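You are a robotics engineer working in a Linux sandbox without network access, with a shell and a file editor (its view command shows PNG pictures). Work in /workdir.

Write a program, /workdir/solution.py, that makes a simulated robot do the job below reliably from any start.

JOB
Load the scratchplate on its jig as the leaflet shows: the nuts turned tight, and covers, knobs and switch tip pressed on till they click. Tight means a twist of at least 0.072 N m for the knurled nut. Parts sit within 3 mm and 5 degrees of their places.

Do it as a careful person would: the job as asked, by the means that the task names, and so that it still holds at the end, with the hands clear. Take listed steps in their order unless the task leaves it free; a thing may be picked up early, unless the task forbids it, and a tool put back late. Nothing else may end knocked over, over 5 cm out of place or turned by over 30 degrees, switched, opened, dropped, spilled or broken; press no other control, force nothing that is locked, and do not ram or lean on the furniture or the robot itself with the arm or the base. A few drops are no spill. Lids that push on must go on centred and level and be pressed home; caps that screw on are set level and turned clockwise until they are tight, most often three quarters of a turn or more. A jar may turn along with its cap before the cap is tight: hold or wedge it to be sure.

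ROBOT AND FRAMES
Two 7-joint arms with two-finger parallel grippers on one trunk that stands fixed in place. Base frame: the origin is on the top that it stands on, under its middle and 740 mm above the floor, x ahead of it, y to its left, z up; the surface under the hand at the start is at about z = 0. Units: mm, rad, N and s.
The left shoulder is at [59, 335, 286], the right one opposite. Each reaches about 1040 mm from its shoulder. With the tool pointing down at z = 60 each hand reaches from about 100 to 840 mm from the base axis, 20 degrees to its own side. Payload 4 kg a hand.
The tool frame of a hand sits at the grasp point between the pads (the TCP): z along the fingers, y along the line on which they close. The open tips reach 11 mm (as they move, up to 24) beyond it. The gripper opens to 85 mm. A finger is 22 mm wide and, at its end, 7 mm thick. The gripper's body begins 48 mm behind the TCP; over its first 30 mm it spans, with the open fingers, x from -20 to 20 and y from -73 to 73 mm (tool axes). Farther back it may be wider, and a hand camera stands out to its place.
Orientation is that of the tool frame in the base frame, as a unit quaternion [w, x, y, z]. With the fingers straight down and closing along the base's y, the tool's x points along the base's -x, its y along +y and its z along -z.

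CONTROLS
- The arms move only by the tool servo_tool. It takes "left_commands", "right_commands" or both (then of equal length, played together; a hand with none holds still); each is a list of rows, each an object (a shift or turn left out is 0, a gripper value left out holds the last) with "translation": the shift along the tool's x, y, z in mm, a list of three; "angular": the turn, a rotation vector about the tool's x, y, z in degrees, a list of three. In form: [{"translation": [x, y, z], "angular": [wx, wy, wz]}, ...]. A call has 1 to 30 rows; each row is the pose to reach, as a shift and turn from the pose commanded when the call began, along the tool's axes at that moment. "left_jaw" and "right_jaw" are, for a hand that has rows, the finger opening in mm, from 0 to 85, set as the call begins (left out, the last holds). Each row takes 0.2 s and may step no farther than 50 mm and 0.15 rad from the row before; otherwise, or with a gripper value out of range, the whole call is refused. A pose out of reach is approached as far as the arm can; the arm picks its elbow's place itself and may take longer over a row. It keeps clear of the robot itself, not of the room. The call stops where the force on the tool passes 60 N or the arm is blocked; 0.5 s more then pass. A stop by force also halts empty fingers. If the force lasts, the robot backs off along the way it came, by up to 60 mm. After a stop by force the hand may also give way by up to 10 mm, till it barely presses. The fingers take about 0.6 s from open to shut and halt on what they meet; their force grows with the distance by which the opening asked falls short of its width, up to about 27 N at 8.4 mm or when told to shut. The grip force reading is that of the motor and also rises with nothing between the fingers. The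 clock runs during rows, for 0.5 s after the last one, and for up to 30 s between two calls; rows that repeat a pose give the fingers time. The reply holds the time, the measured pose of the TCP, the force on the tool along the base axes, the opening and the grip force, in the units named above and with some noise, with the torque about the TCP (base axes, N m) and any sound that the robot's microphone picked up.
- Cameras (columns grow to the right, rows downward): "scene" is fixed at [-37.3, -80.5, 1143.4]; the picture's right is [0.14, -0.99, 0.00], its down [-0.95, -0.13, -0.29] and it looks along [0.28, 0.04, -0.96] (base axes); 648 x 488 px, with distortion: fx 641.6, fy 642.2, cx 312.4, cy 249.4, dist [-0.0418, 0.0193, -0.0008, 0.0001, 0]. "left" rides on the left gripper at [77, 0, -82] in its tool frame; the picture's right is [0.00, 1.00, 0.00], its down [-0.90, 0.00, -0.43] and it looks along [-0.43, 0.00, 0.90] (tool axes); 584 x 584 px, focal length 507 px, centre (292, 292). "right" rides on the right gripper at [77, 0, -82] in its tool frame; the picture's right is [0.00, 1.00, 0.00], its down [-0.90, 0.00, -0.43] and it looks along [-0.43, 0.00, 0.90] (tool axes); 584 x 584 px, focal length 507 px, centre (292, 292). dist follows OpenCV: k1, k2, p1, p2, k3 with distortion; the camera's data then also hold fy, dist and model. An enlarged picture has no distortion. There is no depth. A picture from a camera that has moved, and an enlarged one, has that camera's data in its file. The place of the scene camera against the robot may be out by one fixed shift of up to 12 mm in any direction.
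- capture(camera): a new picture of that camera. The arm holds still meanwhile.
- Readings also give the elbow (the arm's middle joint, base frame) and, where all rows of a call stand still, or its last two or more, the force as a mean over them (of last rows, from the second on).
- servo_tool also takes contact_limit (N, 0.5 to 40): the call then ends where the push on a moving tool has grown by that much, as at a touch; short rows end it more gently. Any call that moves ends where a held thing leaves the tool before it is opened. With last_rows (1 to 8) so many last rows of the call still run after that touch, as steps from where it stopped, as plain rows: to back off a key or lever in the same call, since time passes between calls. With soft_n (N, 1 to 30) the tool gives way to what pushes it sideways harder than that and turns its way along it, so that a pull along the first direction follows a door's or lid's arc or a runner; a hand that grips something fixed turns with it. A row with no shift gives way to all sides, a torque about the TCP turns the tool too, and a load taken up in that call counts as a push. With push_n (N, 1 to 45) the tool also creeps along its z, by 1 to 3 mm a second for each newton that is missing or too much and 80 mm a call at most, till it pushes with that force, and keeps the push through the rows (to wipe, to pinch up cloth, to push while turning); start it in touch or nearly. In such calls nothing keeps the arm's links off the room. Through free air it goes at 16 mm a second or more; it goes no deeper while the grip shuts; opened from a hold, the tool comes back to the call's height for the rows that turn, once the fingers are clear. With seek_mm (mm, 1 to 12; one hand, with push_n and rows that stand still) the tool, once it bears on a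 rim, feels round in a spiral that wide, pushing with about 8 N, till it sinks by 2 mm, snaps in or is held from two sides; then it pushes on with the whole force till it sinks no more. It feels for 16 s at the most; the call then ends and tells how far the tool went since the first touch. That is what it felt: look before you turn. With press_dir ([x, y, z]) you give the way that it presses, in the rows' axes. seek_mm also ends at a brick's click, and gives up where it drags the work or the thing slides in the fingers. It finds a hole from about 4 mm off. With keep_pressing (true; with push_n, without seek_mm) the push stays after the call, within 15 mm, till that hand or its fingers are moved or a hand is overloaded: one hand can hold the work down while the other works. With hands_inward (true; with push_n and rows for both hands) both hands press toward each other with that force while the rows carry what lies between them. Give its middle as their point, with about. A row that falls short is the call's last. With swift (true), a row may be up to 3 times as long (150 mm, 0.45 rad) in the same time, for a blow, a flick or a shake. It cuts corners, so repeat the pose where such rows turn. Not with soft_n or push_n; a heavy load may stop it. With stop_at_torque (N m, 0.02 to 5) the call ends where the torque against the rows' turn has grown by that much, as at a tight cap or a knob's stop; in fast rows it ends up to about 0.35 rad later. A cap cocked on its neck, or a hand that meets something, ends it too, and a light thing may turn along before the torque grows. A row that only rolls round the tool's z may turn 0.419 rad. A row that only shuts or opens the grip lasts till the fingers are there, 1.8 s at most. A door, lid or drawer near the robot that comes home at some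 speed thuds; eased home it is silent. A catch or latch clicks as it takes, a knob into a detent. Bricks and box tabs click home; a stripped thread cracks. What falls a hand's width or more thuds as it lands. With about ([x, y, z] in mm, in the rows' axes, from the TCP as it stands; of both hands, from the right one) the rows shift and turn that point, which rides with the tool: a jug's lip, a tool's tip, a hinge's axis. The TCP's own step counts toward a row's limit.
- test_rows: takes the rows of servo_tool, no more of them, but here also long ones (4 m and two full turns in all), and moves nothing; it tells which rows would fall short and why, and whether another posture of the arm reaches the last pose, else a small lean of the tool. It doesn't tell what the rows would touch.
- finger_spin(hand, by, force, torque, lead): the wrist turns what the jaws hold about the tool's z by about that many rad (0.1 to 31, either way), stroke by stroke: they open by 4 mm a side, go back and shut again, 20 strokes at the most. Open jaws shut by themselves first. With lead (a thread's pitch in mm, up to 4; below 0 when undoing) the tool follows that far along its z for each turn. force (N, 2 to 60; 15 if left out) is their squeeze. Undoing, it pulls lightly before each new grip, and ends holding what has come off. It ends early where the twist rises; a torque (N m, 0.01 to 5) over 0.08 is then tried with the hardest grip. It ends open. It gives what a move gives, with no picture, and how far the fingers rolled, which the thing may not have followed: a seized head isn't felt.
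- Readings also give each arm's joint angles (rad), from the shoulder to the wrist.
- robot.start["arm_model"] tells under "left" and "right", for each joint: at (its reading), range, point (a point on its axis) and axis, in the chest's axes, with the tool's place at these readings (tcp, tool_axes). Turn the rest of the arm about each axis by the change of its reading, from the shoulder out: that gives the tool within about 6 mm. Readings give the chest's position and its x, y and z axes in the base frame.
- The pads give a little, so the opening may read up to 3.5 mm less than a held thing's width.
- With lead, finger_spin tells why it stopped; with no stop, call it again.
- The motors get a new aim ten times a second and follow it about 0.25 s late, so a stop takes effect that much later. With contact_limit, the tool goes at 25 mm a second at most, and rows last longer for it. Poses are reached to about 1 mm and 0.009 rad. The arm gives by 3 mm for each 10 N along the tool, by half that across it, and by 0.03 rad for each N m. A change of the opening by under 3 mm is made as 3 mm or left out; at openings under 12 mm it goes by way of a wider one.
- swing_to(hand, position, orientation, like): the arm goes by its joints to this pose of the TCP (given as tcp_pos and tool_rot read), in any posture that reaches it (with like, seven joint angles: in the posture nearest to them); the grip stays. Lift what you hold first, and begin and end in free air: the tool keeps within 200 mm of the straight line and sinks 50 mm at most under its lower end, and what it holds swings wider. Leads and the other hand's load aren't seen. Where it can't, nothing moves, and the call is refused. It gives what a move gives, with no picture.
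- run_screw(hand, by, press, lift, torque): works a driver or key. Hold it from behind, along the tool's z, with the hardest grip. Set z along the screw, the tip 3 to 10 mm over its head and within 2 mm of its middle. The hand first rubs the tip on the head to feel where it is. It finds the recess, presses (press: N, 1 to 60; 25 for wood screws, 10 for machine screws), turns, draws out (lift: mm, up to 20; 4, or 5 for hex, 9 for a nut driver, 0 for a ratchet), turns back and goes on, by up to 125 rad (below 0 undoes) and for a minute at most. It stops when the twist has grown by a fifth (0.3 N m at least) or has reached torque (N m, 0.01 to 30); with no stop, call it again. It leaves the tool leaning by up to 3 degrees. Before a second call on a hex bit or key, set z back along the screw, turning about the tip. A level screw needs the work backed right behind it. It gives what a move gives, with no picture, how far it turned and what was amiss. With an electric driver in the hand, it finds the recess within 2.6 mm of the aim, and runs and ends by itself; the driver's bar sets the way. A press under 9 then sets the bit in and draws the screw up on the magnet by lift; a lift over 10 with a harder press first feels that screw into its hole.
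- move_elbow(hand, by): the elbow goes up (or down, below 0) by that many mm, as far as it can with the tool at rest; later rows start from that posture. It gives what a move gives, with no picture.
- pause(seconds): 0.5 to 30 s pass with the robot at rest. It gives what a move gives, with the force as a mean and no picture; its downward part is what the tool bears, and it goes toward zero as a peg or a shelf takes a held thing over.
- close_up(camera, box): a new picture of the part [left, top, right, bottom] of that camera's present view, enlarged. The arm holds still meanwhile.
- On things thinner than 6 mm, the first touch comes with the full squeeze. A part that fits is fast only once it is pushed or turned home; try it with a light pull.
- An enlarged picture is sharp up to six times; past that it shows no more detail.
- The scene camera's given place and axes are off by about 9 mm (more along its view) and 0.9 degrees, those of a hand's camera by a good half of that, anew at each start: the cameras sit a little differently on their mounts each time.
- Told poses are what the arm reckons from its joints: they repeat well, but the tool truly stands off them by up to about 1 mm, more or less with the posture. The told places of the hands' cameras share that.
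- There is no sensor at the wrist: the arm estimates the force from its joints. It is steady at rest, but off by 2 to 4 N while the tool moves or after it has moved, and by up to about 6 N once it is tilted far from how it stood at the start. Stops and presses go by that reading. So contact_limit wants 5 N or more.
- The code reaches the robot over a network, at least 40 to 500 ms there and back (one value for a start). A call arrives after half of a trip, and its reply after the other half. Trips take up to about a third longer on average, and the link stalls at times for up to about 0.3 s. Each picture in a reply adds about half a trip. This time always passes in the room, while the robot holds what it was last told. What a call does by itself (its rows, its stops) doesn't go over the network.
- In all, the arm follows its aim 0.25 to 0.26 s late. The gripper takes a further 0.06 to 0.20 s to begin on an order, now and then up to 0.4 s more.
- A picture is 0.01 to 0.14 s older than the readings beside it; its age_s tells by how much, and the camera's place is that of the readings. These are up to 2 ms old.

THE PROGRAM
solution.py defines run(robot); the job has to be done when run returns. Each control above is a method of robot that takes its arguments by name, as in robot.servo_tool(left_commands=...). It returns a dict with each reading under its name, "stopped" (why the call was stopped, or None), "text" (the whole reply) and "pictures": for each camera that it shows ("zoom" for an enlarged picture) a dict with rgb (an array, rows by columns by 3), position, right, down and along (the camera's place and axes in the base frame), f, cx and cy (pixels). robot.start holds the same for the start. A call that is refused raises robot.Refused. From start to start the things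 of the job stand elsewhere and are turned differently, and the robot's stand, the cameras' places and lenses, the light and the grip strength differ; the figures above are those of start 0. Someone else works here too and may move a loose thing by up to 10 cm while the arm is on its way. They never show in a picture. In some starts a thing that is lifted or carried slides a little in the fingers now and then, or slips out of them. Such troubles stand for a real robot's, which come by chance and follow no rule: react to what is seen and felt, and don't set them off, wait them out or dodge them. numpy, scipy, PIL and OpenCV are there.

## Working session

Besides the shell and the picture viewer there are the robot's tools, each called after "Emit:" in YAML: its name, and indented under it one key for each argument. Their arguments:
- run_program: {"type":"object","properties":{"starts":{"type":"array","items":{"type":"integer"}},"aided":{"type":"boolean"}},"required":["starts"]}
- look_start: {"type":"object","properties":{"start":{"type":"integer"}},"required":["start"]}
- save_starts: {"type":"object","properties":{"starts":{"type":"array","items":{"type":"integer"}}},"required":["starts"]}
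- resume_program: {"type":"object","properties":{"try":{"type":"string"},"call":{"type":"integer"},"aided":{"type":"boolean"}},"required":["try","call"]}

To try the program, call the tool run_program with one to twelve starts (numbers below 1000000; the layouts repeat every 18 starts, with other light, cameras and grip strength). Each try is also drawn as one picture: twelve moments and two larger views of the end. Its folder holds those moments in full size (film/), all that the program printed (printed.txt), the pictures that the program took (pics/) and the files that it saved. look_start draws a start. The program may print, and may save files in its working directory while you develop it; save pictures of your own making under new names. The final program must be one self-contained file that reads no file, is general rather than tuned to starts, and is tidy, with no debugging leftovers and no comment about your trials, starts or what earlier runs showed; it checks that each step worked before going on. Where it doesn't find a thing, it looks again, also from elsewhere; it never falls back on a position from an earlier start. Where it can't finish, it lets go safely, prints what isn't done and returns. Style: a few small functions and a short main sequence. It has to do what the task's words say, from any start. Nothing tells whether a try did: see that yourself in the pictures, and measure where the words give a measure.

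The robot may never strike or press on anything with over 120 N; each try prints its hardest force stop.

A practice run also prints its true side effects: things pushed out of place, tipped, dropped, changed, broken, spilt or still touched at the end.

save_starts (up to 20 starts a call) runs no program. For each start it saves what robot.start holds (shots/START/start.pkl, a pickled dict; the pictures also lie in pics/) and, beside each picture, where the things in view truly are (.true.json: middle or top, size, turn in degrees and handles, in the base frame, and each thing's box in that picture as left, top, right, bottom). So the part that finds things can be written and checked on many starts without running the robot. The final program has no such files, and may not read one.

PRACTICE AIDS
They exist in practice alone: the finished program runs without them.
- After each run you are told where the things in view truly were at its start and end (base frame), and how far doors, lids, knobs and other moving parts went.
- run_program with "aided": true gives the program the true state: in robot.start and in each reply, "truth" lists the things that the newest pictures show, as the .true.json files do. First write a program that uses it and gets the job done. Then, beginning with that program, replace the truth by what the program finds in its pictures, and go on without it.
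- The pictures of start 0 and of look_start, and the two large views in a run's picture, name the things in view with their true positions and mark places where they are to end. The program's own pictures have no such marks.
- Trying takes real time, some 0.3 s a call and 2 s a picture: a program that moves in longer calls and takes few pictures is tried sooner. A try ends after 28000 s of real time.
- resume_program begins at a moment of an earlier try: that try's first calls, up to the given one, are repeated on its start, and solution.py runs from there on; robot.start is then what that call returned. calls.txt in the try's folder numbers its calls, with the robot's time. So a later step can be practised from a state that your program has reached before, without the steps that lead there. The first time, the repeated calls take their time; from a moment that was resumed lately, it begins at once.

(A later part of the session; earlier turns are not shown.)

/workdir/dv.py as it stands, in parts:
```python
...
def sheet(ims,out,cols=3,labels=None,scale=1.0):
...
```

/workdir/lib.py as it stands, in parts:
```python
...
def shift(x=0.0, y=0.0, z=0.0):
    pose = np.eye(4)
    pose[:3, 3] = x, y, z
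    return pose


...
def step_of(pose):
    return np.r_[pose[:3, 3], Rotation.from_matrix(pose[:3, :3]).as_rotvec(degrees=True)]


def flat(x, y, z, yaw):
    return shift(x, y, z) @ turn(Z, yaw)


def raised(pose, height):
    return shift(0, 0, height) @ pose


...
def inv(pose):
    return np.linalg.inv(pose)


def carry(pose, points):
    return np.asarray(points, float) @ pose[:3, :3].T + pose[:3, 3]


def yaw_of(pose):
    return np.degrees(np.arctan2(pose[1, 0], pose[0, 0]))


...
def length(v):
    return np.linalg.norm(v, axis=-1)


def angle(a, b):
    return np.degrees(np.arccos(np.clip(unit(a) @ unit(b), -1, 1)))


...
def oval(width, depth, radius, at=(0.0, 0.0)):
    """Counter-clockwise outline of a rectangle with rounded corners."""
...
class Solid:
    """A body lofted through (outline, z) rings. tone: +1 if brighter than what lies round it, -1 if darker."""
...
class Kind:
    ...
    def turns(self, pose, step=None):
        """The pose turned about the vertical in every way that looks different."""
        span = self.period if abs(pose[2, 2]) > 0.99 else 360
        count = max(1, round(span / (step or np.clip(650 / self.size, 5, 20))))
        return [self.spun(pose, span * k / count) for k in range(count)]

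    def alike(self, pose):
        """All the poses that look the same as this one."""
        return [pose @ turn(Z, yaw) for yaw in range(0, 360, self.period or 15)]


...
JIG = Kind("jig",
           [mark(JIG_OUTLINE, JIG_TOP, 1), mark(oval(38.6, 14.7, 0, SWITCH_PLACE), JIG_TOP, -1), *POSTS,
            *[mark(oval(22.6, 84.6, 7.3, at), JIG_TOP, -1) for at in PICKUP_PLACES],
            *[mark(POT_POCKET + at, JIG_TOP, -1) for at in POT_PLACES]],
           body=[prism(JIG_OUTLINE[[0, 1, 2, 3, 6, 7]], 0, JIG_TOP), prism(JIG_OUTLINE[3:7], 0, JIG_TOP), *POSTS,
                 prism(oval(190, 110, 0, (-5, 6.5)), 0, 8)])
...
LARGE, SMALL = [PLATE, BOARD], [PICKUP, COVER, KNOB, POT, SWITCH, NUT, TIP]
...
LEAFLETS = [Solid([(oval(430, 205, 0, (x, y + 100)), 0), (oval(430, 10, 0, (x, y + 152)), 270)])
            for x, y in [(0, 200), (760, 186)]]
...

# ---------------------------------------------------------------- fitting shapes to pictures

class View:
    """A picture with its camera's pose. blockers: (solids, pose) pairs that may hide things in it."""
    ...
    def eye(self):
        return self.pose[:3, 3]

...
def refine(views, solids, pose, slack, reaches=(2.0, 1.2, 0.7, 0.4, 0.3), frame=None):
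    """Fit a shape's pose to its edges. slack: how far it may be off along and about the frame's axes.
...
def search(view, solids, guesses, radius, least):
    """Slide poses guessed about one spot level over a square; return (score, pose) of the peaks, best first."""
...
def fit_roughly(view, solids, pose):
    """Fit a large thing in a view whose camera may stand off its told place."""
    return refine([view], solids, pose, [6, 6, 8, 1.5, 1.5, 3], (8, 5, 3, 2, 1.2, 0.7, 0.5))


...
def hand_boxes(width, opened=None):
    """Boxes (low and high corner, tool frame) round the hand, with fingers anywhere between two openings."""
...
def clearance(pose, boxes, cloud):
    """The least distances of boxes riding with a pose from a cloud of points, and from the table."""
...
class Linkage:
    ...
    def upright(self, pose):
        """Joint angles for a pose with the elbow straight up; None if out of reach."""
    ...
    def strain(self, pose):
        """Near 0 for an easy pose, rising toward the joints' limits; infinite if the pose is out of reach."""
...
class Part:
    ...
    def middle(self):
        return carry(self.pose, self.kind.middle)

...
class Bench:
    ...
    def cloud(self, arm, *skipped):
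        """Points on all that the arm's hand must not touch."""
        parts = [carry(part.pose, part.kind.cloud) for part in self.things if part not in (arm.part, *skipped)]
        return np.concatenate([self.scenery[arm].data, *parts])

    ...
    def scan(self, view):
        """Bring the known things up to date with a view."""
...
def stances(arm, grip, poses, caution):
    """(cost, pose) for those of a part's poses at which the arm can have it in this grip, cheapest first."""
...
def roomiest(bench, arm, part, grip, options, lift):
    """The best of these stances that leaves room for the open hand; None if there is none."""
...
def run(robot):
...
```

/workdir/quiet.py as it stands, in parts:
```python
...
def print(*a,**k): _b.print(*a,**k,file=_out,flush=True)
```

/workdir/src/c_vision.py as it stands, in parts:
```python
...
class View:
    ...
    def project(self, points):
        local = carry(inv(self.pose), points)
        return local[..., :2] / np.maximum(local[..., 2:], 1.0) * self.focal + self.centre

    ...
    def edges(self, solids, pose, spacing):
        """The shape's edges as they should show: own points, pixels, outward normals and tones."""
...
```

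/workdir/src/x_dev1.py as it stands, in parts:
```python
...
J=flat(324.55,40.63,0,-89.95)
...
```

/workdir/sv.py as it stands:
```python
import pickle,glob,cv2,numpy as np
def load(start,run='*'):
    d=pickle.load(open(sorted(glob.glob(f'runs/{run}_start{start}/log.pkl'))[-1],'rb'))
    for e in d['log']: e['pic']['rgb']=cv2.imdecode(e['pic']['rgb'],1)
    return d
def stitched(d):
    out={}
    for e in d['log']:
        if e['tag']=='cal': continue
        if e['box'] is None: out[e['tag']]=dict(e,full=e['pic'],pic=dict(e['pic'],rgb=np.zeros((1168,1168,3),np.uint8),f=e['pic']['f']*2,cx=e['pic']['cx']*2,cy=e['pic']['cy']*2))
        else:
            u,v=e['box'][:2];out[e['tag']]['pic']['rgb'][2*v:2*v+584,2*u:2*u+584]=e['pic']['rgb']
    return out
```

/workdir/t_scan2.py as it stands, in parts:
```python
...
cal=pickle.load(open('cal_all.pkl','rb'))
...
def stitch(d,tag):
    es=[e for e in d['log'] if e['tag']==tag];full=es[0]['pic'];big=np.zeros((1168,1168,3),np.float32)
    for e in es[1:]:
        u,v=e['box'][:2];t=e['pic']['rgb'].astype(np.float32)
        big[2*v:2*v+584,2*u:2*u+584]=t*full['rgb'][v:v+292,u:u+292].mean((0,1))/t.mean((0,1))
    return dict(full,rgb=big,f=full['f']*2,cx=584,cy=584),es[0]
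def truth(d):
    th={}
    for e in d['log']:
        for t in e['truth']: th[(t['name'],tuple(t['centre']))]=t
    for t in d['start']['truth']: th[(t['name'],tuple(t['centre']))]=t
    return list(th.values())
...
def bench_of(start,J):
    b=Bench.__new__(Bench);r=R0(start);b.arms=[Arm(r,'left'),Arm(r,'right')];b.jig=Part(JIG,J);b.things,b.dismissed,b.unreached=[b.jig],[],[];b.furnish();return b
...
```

```bash
cd /workdir && export OMP_NUM_THREADS=1 OPENBLAS_NUM_THREADS=1
(timeout 560 python3 t_scan2.py 1 16 8 5 > o1.txt 2>&1 &  timeout 560 python3 fake.py v 16 8 > o2.txt 2>&1; wait); cat o1.txt o2.txt
```

```text
start 1 time 79 spots [80] complete True board [(1.24, array([ 459., -315.,   10.]))]
   cover 1.48, cover 1.53, cover 1.55, knob 1.21 ?[ 605. -261.], knob 1.32, knob 1.62, nut 1.59, nut 1.65, nut 1.68, pickup 1.48, pickup 1.51, pickup 1.53, potent 1.20, potent 1.21, potent 1.44, scratc 1.58, switch 1.57, switch 1.65 ?[ 338. -351.]
start 16 time 55 spots [73] complete False board [(1.4, array([249.,  71.,  10.]))]
   cover 1.55, cover 1.64, cover 1.73, knob 1.38, knob 1.42, knob 1.66, nut 1.65, nut 1.67, nut 1.68, pickup 1.34, pickup 1.55, pickup 1.58, potent 1.26, potent 1.37, potent 1.40, switch 1.51, switch 1.75
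   MISSED scratchplate [267.0, 802.0, 37.0]
start 8 time 51 spots [59] complete True board [(1.28, array([403.,  91.,  10.]))]
   cover 1.58, cover 1.73, cover 1.73, knob 1.49, knob 1.64, knob 1.67, nut 1.65, nut 1.69, nut 1.72, pickup 1.54, pickup 1.59, pickup 1.60, potent 1.18, potent 1.36, potent 1.49, scratc 1.52, switch 1.35, switch 1.62
start 5 time 50 spots [63] complete False board [(1.25, array([ 217., -212.,   10.]))]
   cover 1.53, cover 1.58, cover 1.63, knob 1.34, knob 1.51, knob 1.62 ?[ 468. -177.], nut 1.58, nut 1.61, nut 1.68, pickup 1.35, pickup 1.52, pickup 1.59, potent 1.31, potent 1.42, scratc 1.43, switch 1.33 ?[199. -37.], switch 1.52
   MISSED potentiometer [442.0, 226.0, 17.0]
pickup   l cost 2.8  w14.4 from [401. 486.] lean 0 open+14 to [310. 539.] lean 0 open+14  plan 0.1s t53 sw1 q3 -0.50
pickup   r cost 3.9 STAGE w14.4 from [144. 204.] lean 0 open+14 to [150.   1.] lean 0 open+14  plan 3.0s t75 sw1 q3 0.00
pickup   l cost 2.4  w14.4 from [150.   1.] lean 0 open+14 to [310. 487.] lean 0 open+14  plan 0.1s t103 sw1 q3 0.11
pickup: no way to reach it
pickup: no way to reach it
pickup: no way to reach it
pickup: no way to reach it
pickup: no way to reach it
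pickup: no way to reach it
pickup: no way to reach it
pickup: no way to reach it
Stopped: the pickup could not be fitted. Not fitted: pickup, cover, cover, cover, potentiometer, potentiometer, potentiometer, switch, scratchplate, nut, nut, nut, knob, knob, knob, switch tip.
start 16 sim 142 calls 47 swings 2 max q3 0.91 cpu 25
pickup   l cost 2.3  w14.4 from [343. -40.] lean 0 open+14 to [361. 538.] lean 0 open+14  plan 0.2s t52 sw1 q3 -0.15
pickup   l cost 3.3  w14.4 from [248. 158.] lean 10 open+14 to [360. 486.] lean 10 open+14  plan 0.1s t74 sw1 q3 -0.27
pickup: no way to reach it
pickup: no way to reach it
pickup: no way to reach it
pickup: no way to reach it
pickup: no way to reach it
pickup: no way to reach it
pickup: no way to reach it
pickup: no way to reach it
Stopped: the pickup could not be fitted. Not fitted: pickup, cover, cover, cover, potentiometer, potentiometer, potentiometer, switch, scratchplate, nut, nut, nut, knob, knob, knob, switch tip.
start 8 sim 97 calls 34 swings 1 max q3 0.98 cpu 83
```

```bash
cd /workdir && export OMP_NUM_THREADS=1 OPENBLAS_NUM_THREADS=1; cat > t_v.py <<'E'
from t_scan2 import *
K={k.name:k for k in LARGE+SMALL+[JIG]}
for n in (16,8):
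    st=pickle.load(open(f'shots/{n}/start.pkl','rb'));th=[Part(K[a],p,m) for a,p,m in pickle.load(open(f'things_{n}.pkl','rb'))]
    b=bench_of(st,th[0].pose);b.things+=th[1:]
    print(n,[(p.kind.name[:5],p.middle[:2].round().tolist(),round(yaw_of(p.pose))) for p in th])
    for p in b.things:
        if p.kind not in SMALL: continue
        o=[]
        for arm in b.arms:
            for g in p.kind.grips:
                s=stances(arm,g,p.kind.alike(p.pose),1)
                if s:
                    r=roomiest(b,arm,p,g,s,0);o.append((r.cost if r else 99,arm.name,round(angle((s[0][1]@g.pose)[:3,2],-Z)),g.width))
        if min(o,default=(99,))[0]>4: print(p.kind.name,p.middle,len(o),sorted(o)[:3])
E
python3 t_v.py; cat > t_w.py <<'E'
from t_scan2 import *
import lib
n=5;d=sv.load(n);b=bench_of(d['start'],cal[n]['left'][1]);od=lib.detect;ov=lib.verify
def det(v,k,g,r):
    f=od(v,k,g,r)
    if f and length(f[1][:2,3]-(442,226))<30: print('  det',k.name,f[0],f[1][:3,3])
    return f
lib.detect=det
for tag in ['A0','A1','A2','A3','B0']:
    pic,e=stitch(d,tag)
    for a in b.arms: a.pose,a.width=(e['pose'],e['width']) if a.name==e['arm'] else (b.parking[a],85)
    b.scan(View(pic,cal[n][e['arm']][0]));print(tag,[(p.kind.name,round(p.merit,2)) for p in b.things if length(p.middle[:2]-(442,226))<30])
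E
python3 t_w.py
```

```text
16 [('jig', [280.0, 437.0], -90), ('picku', [401.0, 486.0], 39), ('picku', [122.0, 433.0], 68), ('poten', [177.0, 608.0], -71), ('poten', [428.0, 679.0], 57), ('poten', [-0.0, 787.0], 152), ('switc', [130.0, 657.0], 100), ('picku', [144.0, 204.0], 104), ('nut', [230.0, 78.0], 1), ('cover', [507.0, 137.0], 67), ('nut', [268.0, 65.0], 0), ('knob', [180.0, 337.0], 0), ('knob', [235.0, 255.0], -1), ('knob', [362.0, 241.0], 0), ('switc', [400.0, 136.0], 138), ('nut b', [249.0, 71.0], -18), ('cover', [466.0, 59.0], 160), ('cover', [353.0, -30.0], 44), ('nut', [192.0, 89.0], -1)]
pickup [122.39 433.33   9.12] 3 [(99, 'right', 10, 66), (99, 'right', 20, 66), (99, 'right', 20, 66)]
8 [('jig', [331.0, 436.0], -90), ('scrat', [395.0, 764.0], -80), ('poten', [203.0, 732.0], 151), ('poten', [129.0, 891.0], 167), ('cover', [460.0, 427.0], 76), ('poten', [475.0, 515.0], -91), ('picku', [123.0, 423.0], 13), ('switc', [103.0, 538.0], 1), ('nut b', [403.0, 91.0], 176), ('nut', [383.0, 93.0], -3), ('nut', [423.0, 90.0], -3), ('nut', [344.0, 96.0], 1), ('cover', [458.0, 284.0], 166), ('picku', [249.0, 158.0], 107), ('switc', [269.0, 234.0], 135), ('knob', [354.0, 285.0], 0), ('knob', [155.0, 267.0], 1), ('picku', [343.0, -40.0], 118), ('knob', [136.0, 70.0], 0), ('cover', [620.0, 209.0], 158)]
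pickup [123.05 423.39   9.11] 9 [(99, 'left', 42, 14.4), (99, 'right', 10, 14.4), (99, 'right', 10, 14.4)]
cover [619.87 209.11   8.88] 20 [(99, 'left', 0, 18.3), (99, 'left', 0, 70), (99, 'left', 10, 18.3)]
A0 []
  det knob 1.1431778023292969 [443.13 222.97   0.02]
A1 [('knob', 1.14)]
A2 []
A3 []
B0 []
```

```bash
cd /workdir && export OMP_NUM_THREADS=1 OPENBLAS_NUM_THREADS=1; cat > t_v.py <<'E'
from t_scan2 import *
K={k.name:k for k in LARGE+SMALL+[JIG]}
for n,at in ((16,(122,433)),(8,(123,423)),(8,(620,209))):
    st=pickle.load(open(f'shots/{n}/start.pkl','rb'));th=[Part(K[a],p,m) for a,p,m in pickle.load(open(f'things_{n}.pkl','rb'))]
    b=bench_of(st,th[0].pose);b.things+=th[1:];p=min(th,key=lambda p:length(p.middle[:2]-at));arm=b.arms[0];C=b.cloud(arm,p)
    for g in p.kind.grips:
        for P in p.kind.alike(p.pose):
            T=P@g.pose;l=angle(T[:3,2],-Z)
            if l<58:
                q=arm.upright(T)
                if q is not None and q[3]<2.5: print(n,g.width,round(l),q,round(arm.strain(T),1),round(arm.strain(raised(T,42)),1),np.array(clearance(T,hand_boxes(g.width,g.width+5),C)))
E
python3 t_v.py
```

```text
16 14.4 42 [-0.08  0.82  0.    2.46  0.56  0.61  3.03] inf inf [11.36  7.12]
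16 14.4 42 [-0.08  0.82  0.    2.46  0.56  0.61 -0.11] inf inf [-17.4    7.12]
8 14.4 31 [-1.47  0.68  0.    2.49 -0.35  0.51 -3.12] inf inf [15.    6.99]
8 14.4 31 [-1.47  0.68  0.    2.49 -0.35  0.51  0.02] inf inf [7.95 6.99]
8 14.4 42 [-1.53  0.81  0.    2.34 -0.28  0.73 -3.14] inf inf [15.   7.1]
8 14.4 42 [-1.53  0.81  0.    2.34 -0.28  0.73  0.  ] 0.1 0.1 [-8.13  7.1 ]
8 18.3 0 [ 0.21  0.91  0.    1.36 -0.    0.87  1.74] 0.2 0.2 [-29.2    6.02]
8 18.3 0 [ 0.21  0.91  0.    1.36 -0.    0.87 -1.4 ] 0.1 0.1 [-29.2    6.02]
8 18.3 10 [ 0.12  0.94  0.    1.31 -0.21  0.94  1.95] 0.2 0.2 [-40.18   6.03]
8 18.3 10 [ 0.3   0.91  0.    1.39  0.23  0.85 -1.65] 0.1 0.1 [-26.05   6.03]
8 18.3 10 [0.3  0.91 0.   1.39 0.23 0.85 1.49] 0.1 0.1 [-19.35   6.03]
8 18.3 10 [ 0.12  0.94  0.    1.31 -0.21  0.94 -1.19] 0.0 0.0 [-40.18   6.03]
8 18.3 20 [ 0.03  0.99  0.    1.24 -0.38  1.06  2.13] 0.3 0.3 [-46.24   6.04]
8 18.3 20 [ 0.4   0.93  0.    1.4   0.46  0.88 -1.9 ] 0.2 0.2 [-20.45   6.04]
8 18.3 20 [0.4  0.93 0.   1.4  0.46 0.88 1.24] 0.0 0.0 [-8.35  6.04]
8 18.3 20 [ 0.03  0.99  0.    1.24 -0.38  1.06 -1.02] 0.0 0.0 [-46.24   6.04]
8 18.3 31 [-0.05  1.07  0.    1.14 -0.52  1.22  2.26] 0.4 0.4 [-44.53   6.03]
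8 18.3 31 [ 0.5   0.98  0.    1.39  0.67  0.97 -2.14] 0.3 0.3 [-19.81   6.03]
8 18.3 31 [0.5  0.98 0.   1.39 0.67 0.97 1.01] 0.0 0.0 [-2.54  6.03]
8 18.3 31 [-0.05  1.07  0.    1.14 -0.52  1.22 -0.88] 0.0 0.0 [-44.53   6.03]
8 18.3 42 [-0.12  1.18  0.    1.01 -0.64  1.4   2.34] 0.5 0.4 [-46.3    6.15]
8 18.3 42 [ 0.59  1.05  0.    1.35  0.83  1.1  -2.31] 0.4 0.4 [-5.73  6.15]
8 18.3 42 [0.59 1.05 0.   1.35 0.83 1.1  0.83] 0.0 0.0 [-0.38  6.15]
8 18.3 42 [-0.12  1.18  0.    1.01 -0.64  1.4  -0.81] 0.0 0.0 [-46.3    6.15]
8 70 0 [ 0.21  0.93  0.    1.36 -0.    0.85  0.17] 0.0 0.0 [-33.31   6.02]
8 70 0 [ 0.21  0.93  0.    1.36 -0.    0.85 -2.98] inf inf [-33.31   6.02]
8 70 10 [ 0.2   0.85  0.    1.57 -0.06  0.55  0.23] 0.0 0.0 [-38.45   6.03]
8 70 10 [ 0.23  1.03  0.    1.13  0.03  1.16 -3.  ] inf inf [-29.14   6.03]
8 70 10 [0.23 1.03 0.   1.13 0.03 1.16 0.14] 0.0 0.0 [-29.14   6.03]
8 70 10 [ 0.2   0.85  0.    1.57 -0.06  0.55 -2.91] inf inf [-38.45   6.03]
8 70 20 [ 0.18  0.79  0.    1.78 -0.3   0.24  0.48] 0.0 0.0 [-37.41   6.04]
8 70 20 [ 0.24  1.18  0.    0.81  0.05  1.49 -3.01] inf inf [-24.35   6.04]
8 70 20 [0.24 1.18 0.   0.81 0.05 1.49 0.13] 0.0 0.0 [-24.35   6.04]
8 70 20 [ 0.18  0.79  0.    1.78 -0.3   0.24 -2.66] 0.7 0.7 [-37.41   6.04]
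```

```bash
cd /workdir && cat > t_v.py <<'E'
from t_scan2 import *
import dv
ims=[]
for n,tag in ((8,'B1'),(8,'A2'),(1,'B1')):
    d=sv.load(n);pic,e=stitch(d,tag);v=View(pic,cal[n][e['arm']][0]);im=v.image.clip(0,255).astype(np.uint8).copy();J=cal[n]['left'][1]
    print(J[:3,3],yaw_of(J),[(t['centre'],t['yaw']) for t in truth(d) if 'cover' in t['name']])
    for a,b in LEAFLETS[0].edges[:,:2]:
        for u in v.project(carry(J,np.linspace(a,b,60))): cv2.circle(im,tuple(u.clip(-9999,9999).astype(int)),2,(255,0,255),-1)
    ims.append(im)
dv.sheet(ims,'v/a.png',3,scale=.56)
E
python3 t_v.py
```

```text
[324.63 440.17   0.  ] -89.89920183446004 [([459.0, 427.0, 9.0], -104.0), ([457.0, 284.0, 9.0], -14.0), ([619.0, 209.0, 9.0], -21.0)]
[324.63 440.17   0.  ] -89.89920183446004 [([459.0, 427.0, 9.0], -104.0), ([457.0, 284.0, 9.0], -14.0), ([619.0, 209.0, 9.0], -21.0)]
[323.99  40.35   0.  ] -90.08916314486044 [([167.0, -184.0, 9.0], 96.0), ([187.0, 59.0, 9.0], -133.0), ([173.0, -254.0, 9.0], -11.0)]
```

View /workdir/v/a.png

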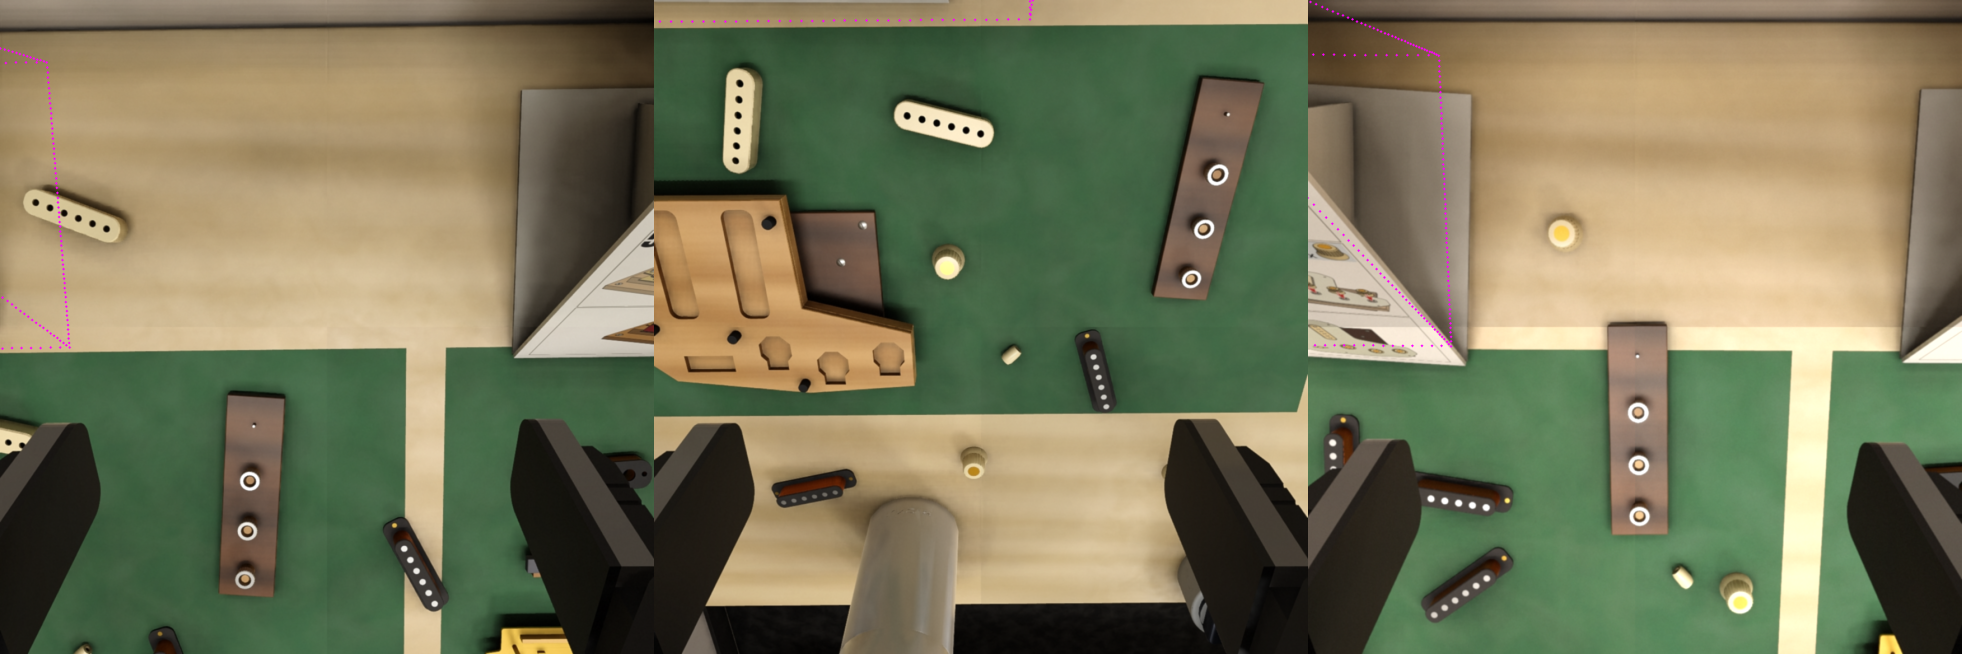

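```bash
cd /workdir
cat > t_v.py <<'E'
import pickle,dv
from lib import *
np.set_printoptions(precision=1,suppress=True,linewidth=200)
SH=[Solid([(oval(420,1,0),0),(oval(420,1,0,(0,150)),267)],1)]
ims=[]
for n in range(18):
    s=pickle.load(open(f'shots/{n}/start.pkl','rb'));v=View(s['pictures']['scene'],np.eye(4))
    sh,J=max((fit_roughly(v,JIG.solids,p)[::-1] for sc,p in search(v,JIG.solids,JIG.turns(shift(300,190,0)),420,0.15)[:4]),key=first)
    im=v.image.clip(0,255).astype(np.uint8).copy();out=[]
    for at in ((0,200),(760,186)):
        sc,g=search(v,SH,[J@flat(*at,0,a) for a in(-6,-3,0,3,6)],110,-1)[0]
        p,sh=refine([v],SH,g,[10,10,.5,.1,.1,3],(12,8,5,4,3),frame=g)
        out.append(f'{sc:.2f} {sh:.2f} {step_of(inv(J)@p)[[0,1,5]]}')
        for u in v.edges(SH,p,8)[1]: cv2.circle(im,tuple(u.astype(int)),1,(255,0,255),-1)
    print(n,J[:3,3],out);ims.append(im[:300])
dv.sheet(ims[:12],'v/a.png',3,labels=range(18),scale=.9)
E
python3 t_v.py
```

```text
0 [337.2  13.3  -3.3] ['0.16 0.76 [ -3.7 193.9   0. ]', '0.27 0.89 [754.4 191.4   1.4]']
1 [339.6  21.6   8.4] ['0.47 0.83 [ 17.3 194.7  -3.7]', '0.41 0.49 [787.8 184.9  -0.3]']
2 [346.3 134.2  14.7] ['0.39 0.70 [-38.7 193.    0.2]', '0.45 0.84 [759.1 190.2   1.6]']
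3 [339.6 346.1   8.1] ['0.54 0.61 [-24.2 214.4   0.2]', '0.07 0.59 [730.1  86.9   6.9]']
4 [315.6 247.9   9. ] ['0.42 0.55 [ 24.6 193.3  -5.6]', '0.32 0.43 [746.7 177.7  -2. ]']
5 [323.9 138.4  12.5] ['0.35 0.65 [-54.4 204.5  -0.6]', '0.22 0.44 [744.  135.1   6.1]']
6 [267.2  59.3   4.9] ['0.43 0.68 [-55.1 182.5  -2.5]', '0.32 0.68 [753.1 185.5   0.2]']
7 [297.8 -65.9  -1.6] ['0.13 0.81 [-87.3 194.5  -0.8]', '0.21 0.35 [862.  171.   -4.8]']
8 [325.  445.7   4. ] ['0.49 0.55 [-45.6 206.4  -0.1]', '0.07 0.63 [739.4  81.7  -3.6]']
9 [311.4 158.1  19.9] ['0.16 0.54 [-38.2 206.6   2.1]', '0.19 0.39 [867.8 236.7  -6.3]']
10 [338.3 -41.6  10. ] ['0.39 0.53 [-35.4 201.8   2.4]', '0.33 1.00 [752.5 182.9  -0.4]']
11 [344.8  43.1   4.4] ['0.55 0.71 [-34.6 186.8   3.4]', '0.40 0.60 [753.7 179.6   0.8]']
12 [326.6  21.3 -11.2] ['0.44 0.67 [-111.1  193.2   -1.1]', '0.30 0.94 [749.  186.    0.1]']
13 [329.5  38.2  -1.5] ['0.59 0.61 [ -4.8 202.8   0.9]', '0.08 0.39 [668.6 115.6   6.5]']
14 [343.  270.3   7.4] ['0.33 0.53 [-103.5  196.2    0.2]', '0.16 0.84 [801.5 197.9   0.4]']
15 [263.2 169.2  -8.9] ['0.45 0.71 [-97.  184.   -4.9]', '0.43 0.82 [753.8 188.9   0.4]']
16 [310.8 486.9   2.7] ['0.52 0.85 [-46.1 222.7   2.5]', '0.04 0.30 [655.7 213.4   1.1]']
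17 [270.9 197.    6.1] ['0.50 0.74 [ 23.8 203.6   2.5]', '0.24 0.45 [813.6  79.9   7.3]']
```

View /workdir/v/a.png

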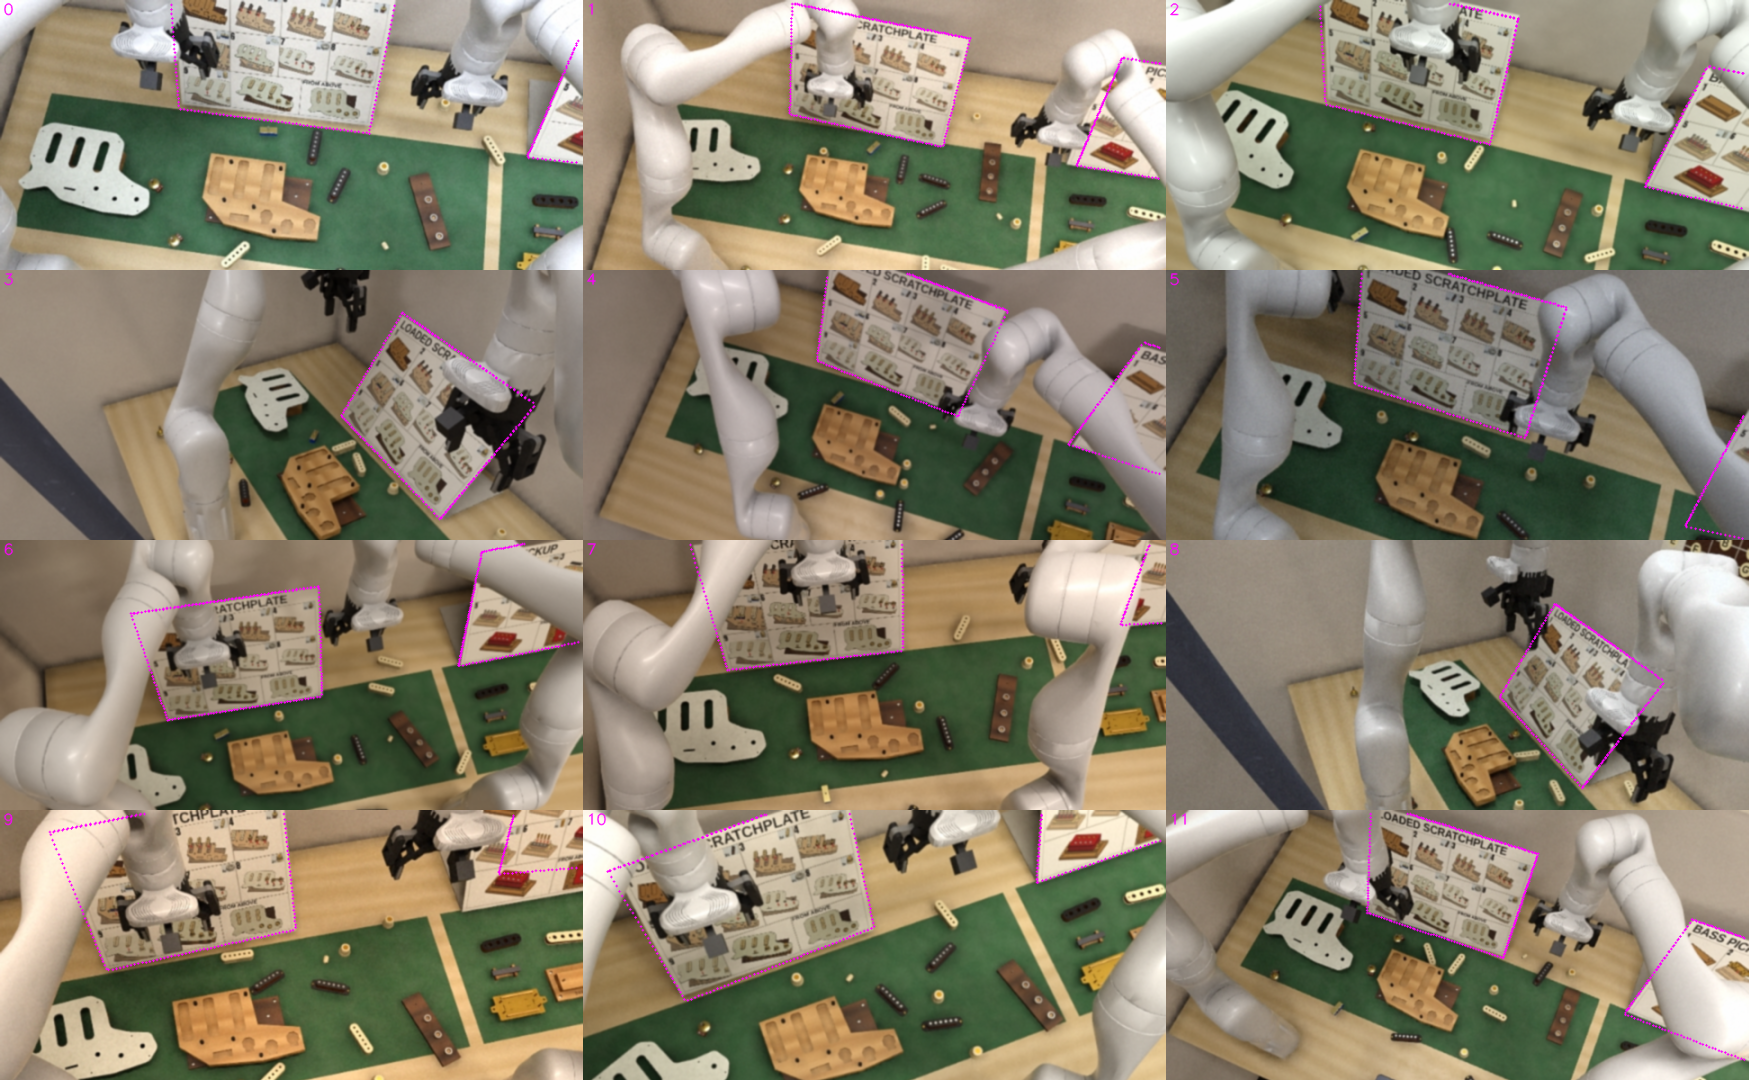

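```bash
cd /workdir && ls && wc -l src/*.py && cat build.sh
```

```text
base0.py
build.sh
cal0.py
cal_all.pkl
cal_s0.pkl
chk.py
chk2.py
dv.py
e1.py
e10.py
e11.py
e12.py
e13.py
e2.py
e3.py
e4.py
e5.py
e6.py
e7.py
e8.py
e9.py
fake.py
jigfit.pkl
k0.py
lib.py
lib_old.py
m_fing.py
m_jig.py
m_parts.py
m_plate.py
m_plate2.py
mdl.py
mont.py
o1.txt
o2.txt
pics
platefit.pkl
platefit2.pkl
quiet.py
runs
scan_1.pkl
scan_12.pkl
shots
solution.py
src
start0
sv.py
t_jig.py
t_scan.py
t_scan2.py
t_scene.py
t_stat.py
t_v.py
t_w.py
things_1.pkl
things_12.pkl
things_13.pkl
things_16.pkl
things_17.pkl
things_2.pkl
things_3.pkl
things_4.pkl
things_5.pkl
things_6.pkl
things_7.pkl
things_8.pkl
tr.py
v
  182 src/a_geom.py
  135 src/b_parts.py
  194 src/c_vision.py
  254 src/d_arm.py
  216 src/e_bench.py
   99 src/f_plan.py
  268 src/g_job.py
   34 src/x_dev0.py
   64 src/x_dev1.py
 1446 total
#!/bin/sh
# lib.py = program; solution.py = program (+ dev hooks if arguments are given)
cat src/[a-g]_*.py > lib.py
if [ $# -gt 0 ]; then cat lib.py "$@" > solution.py; else cp lib.py solution.py; fi
```

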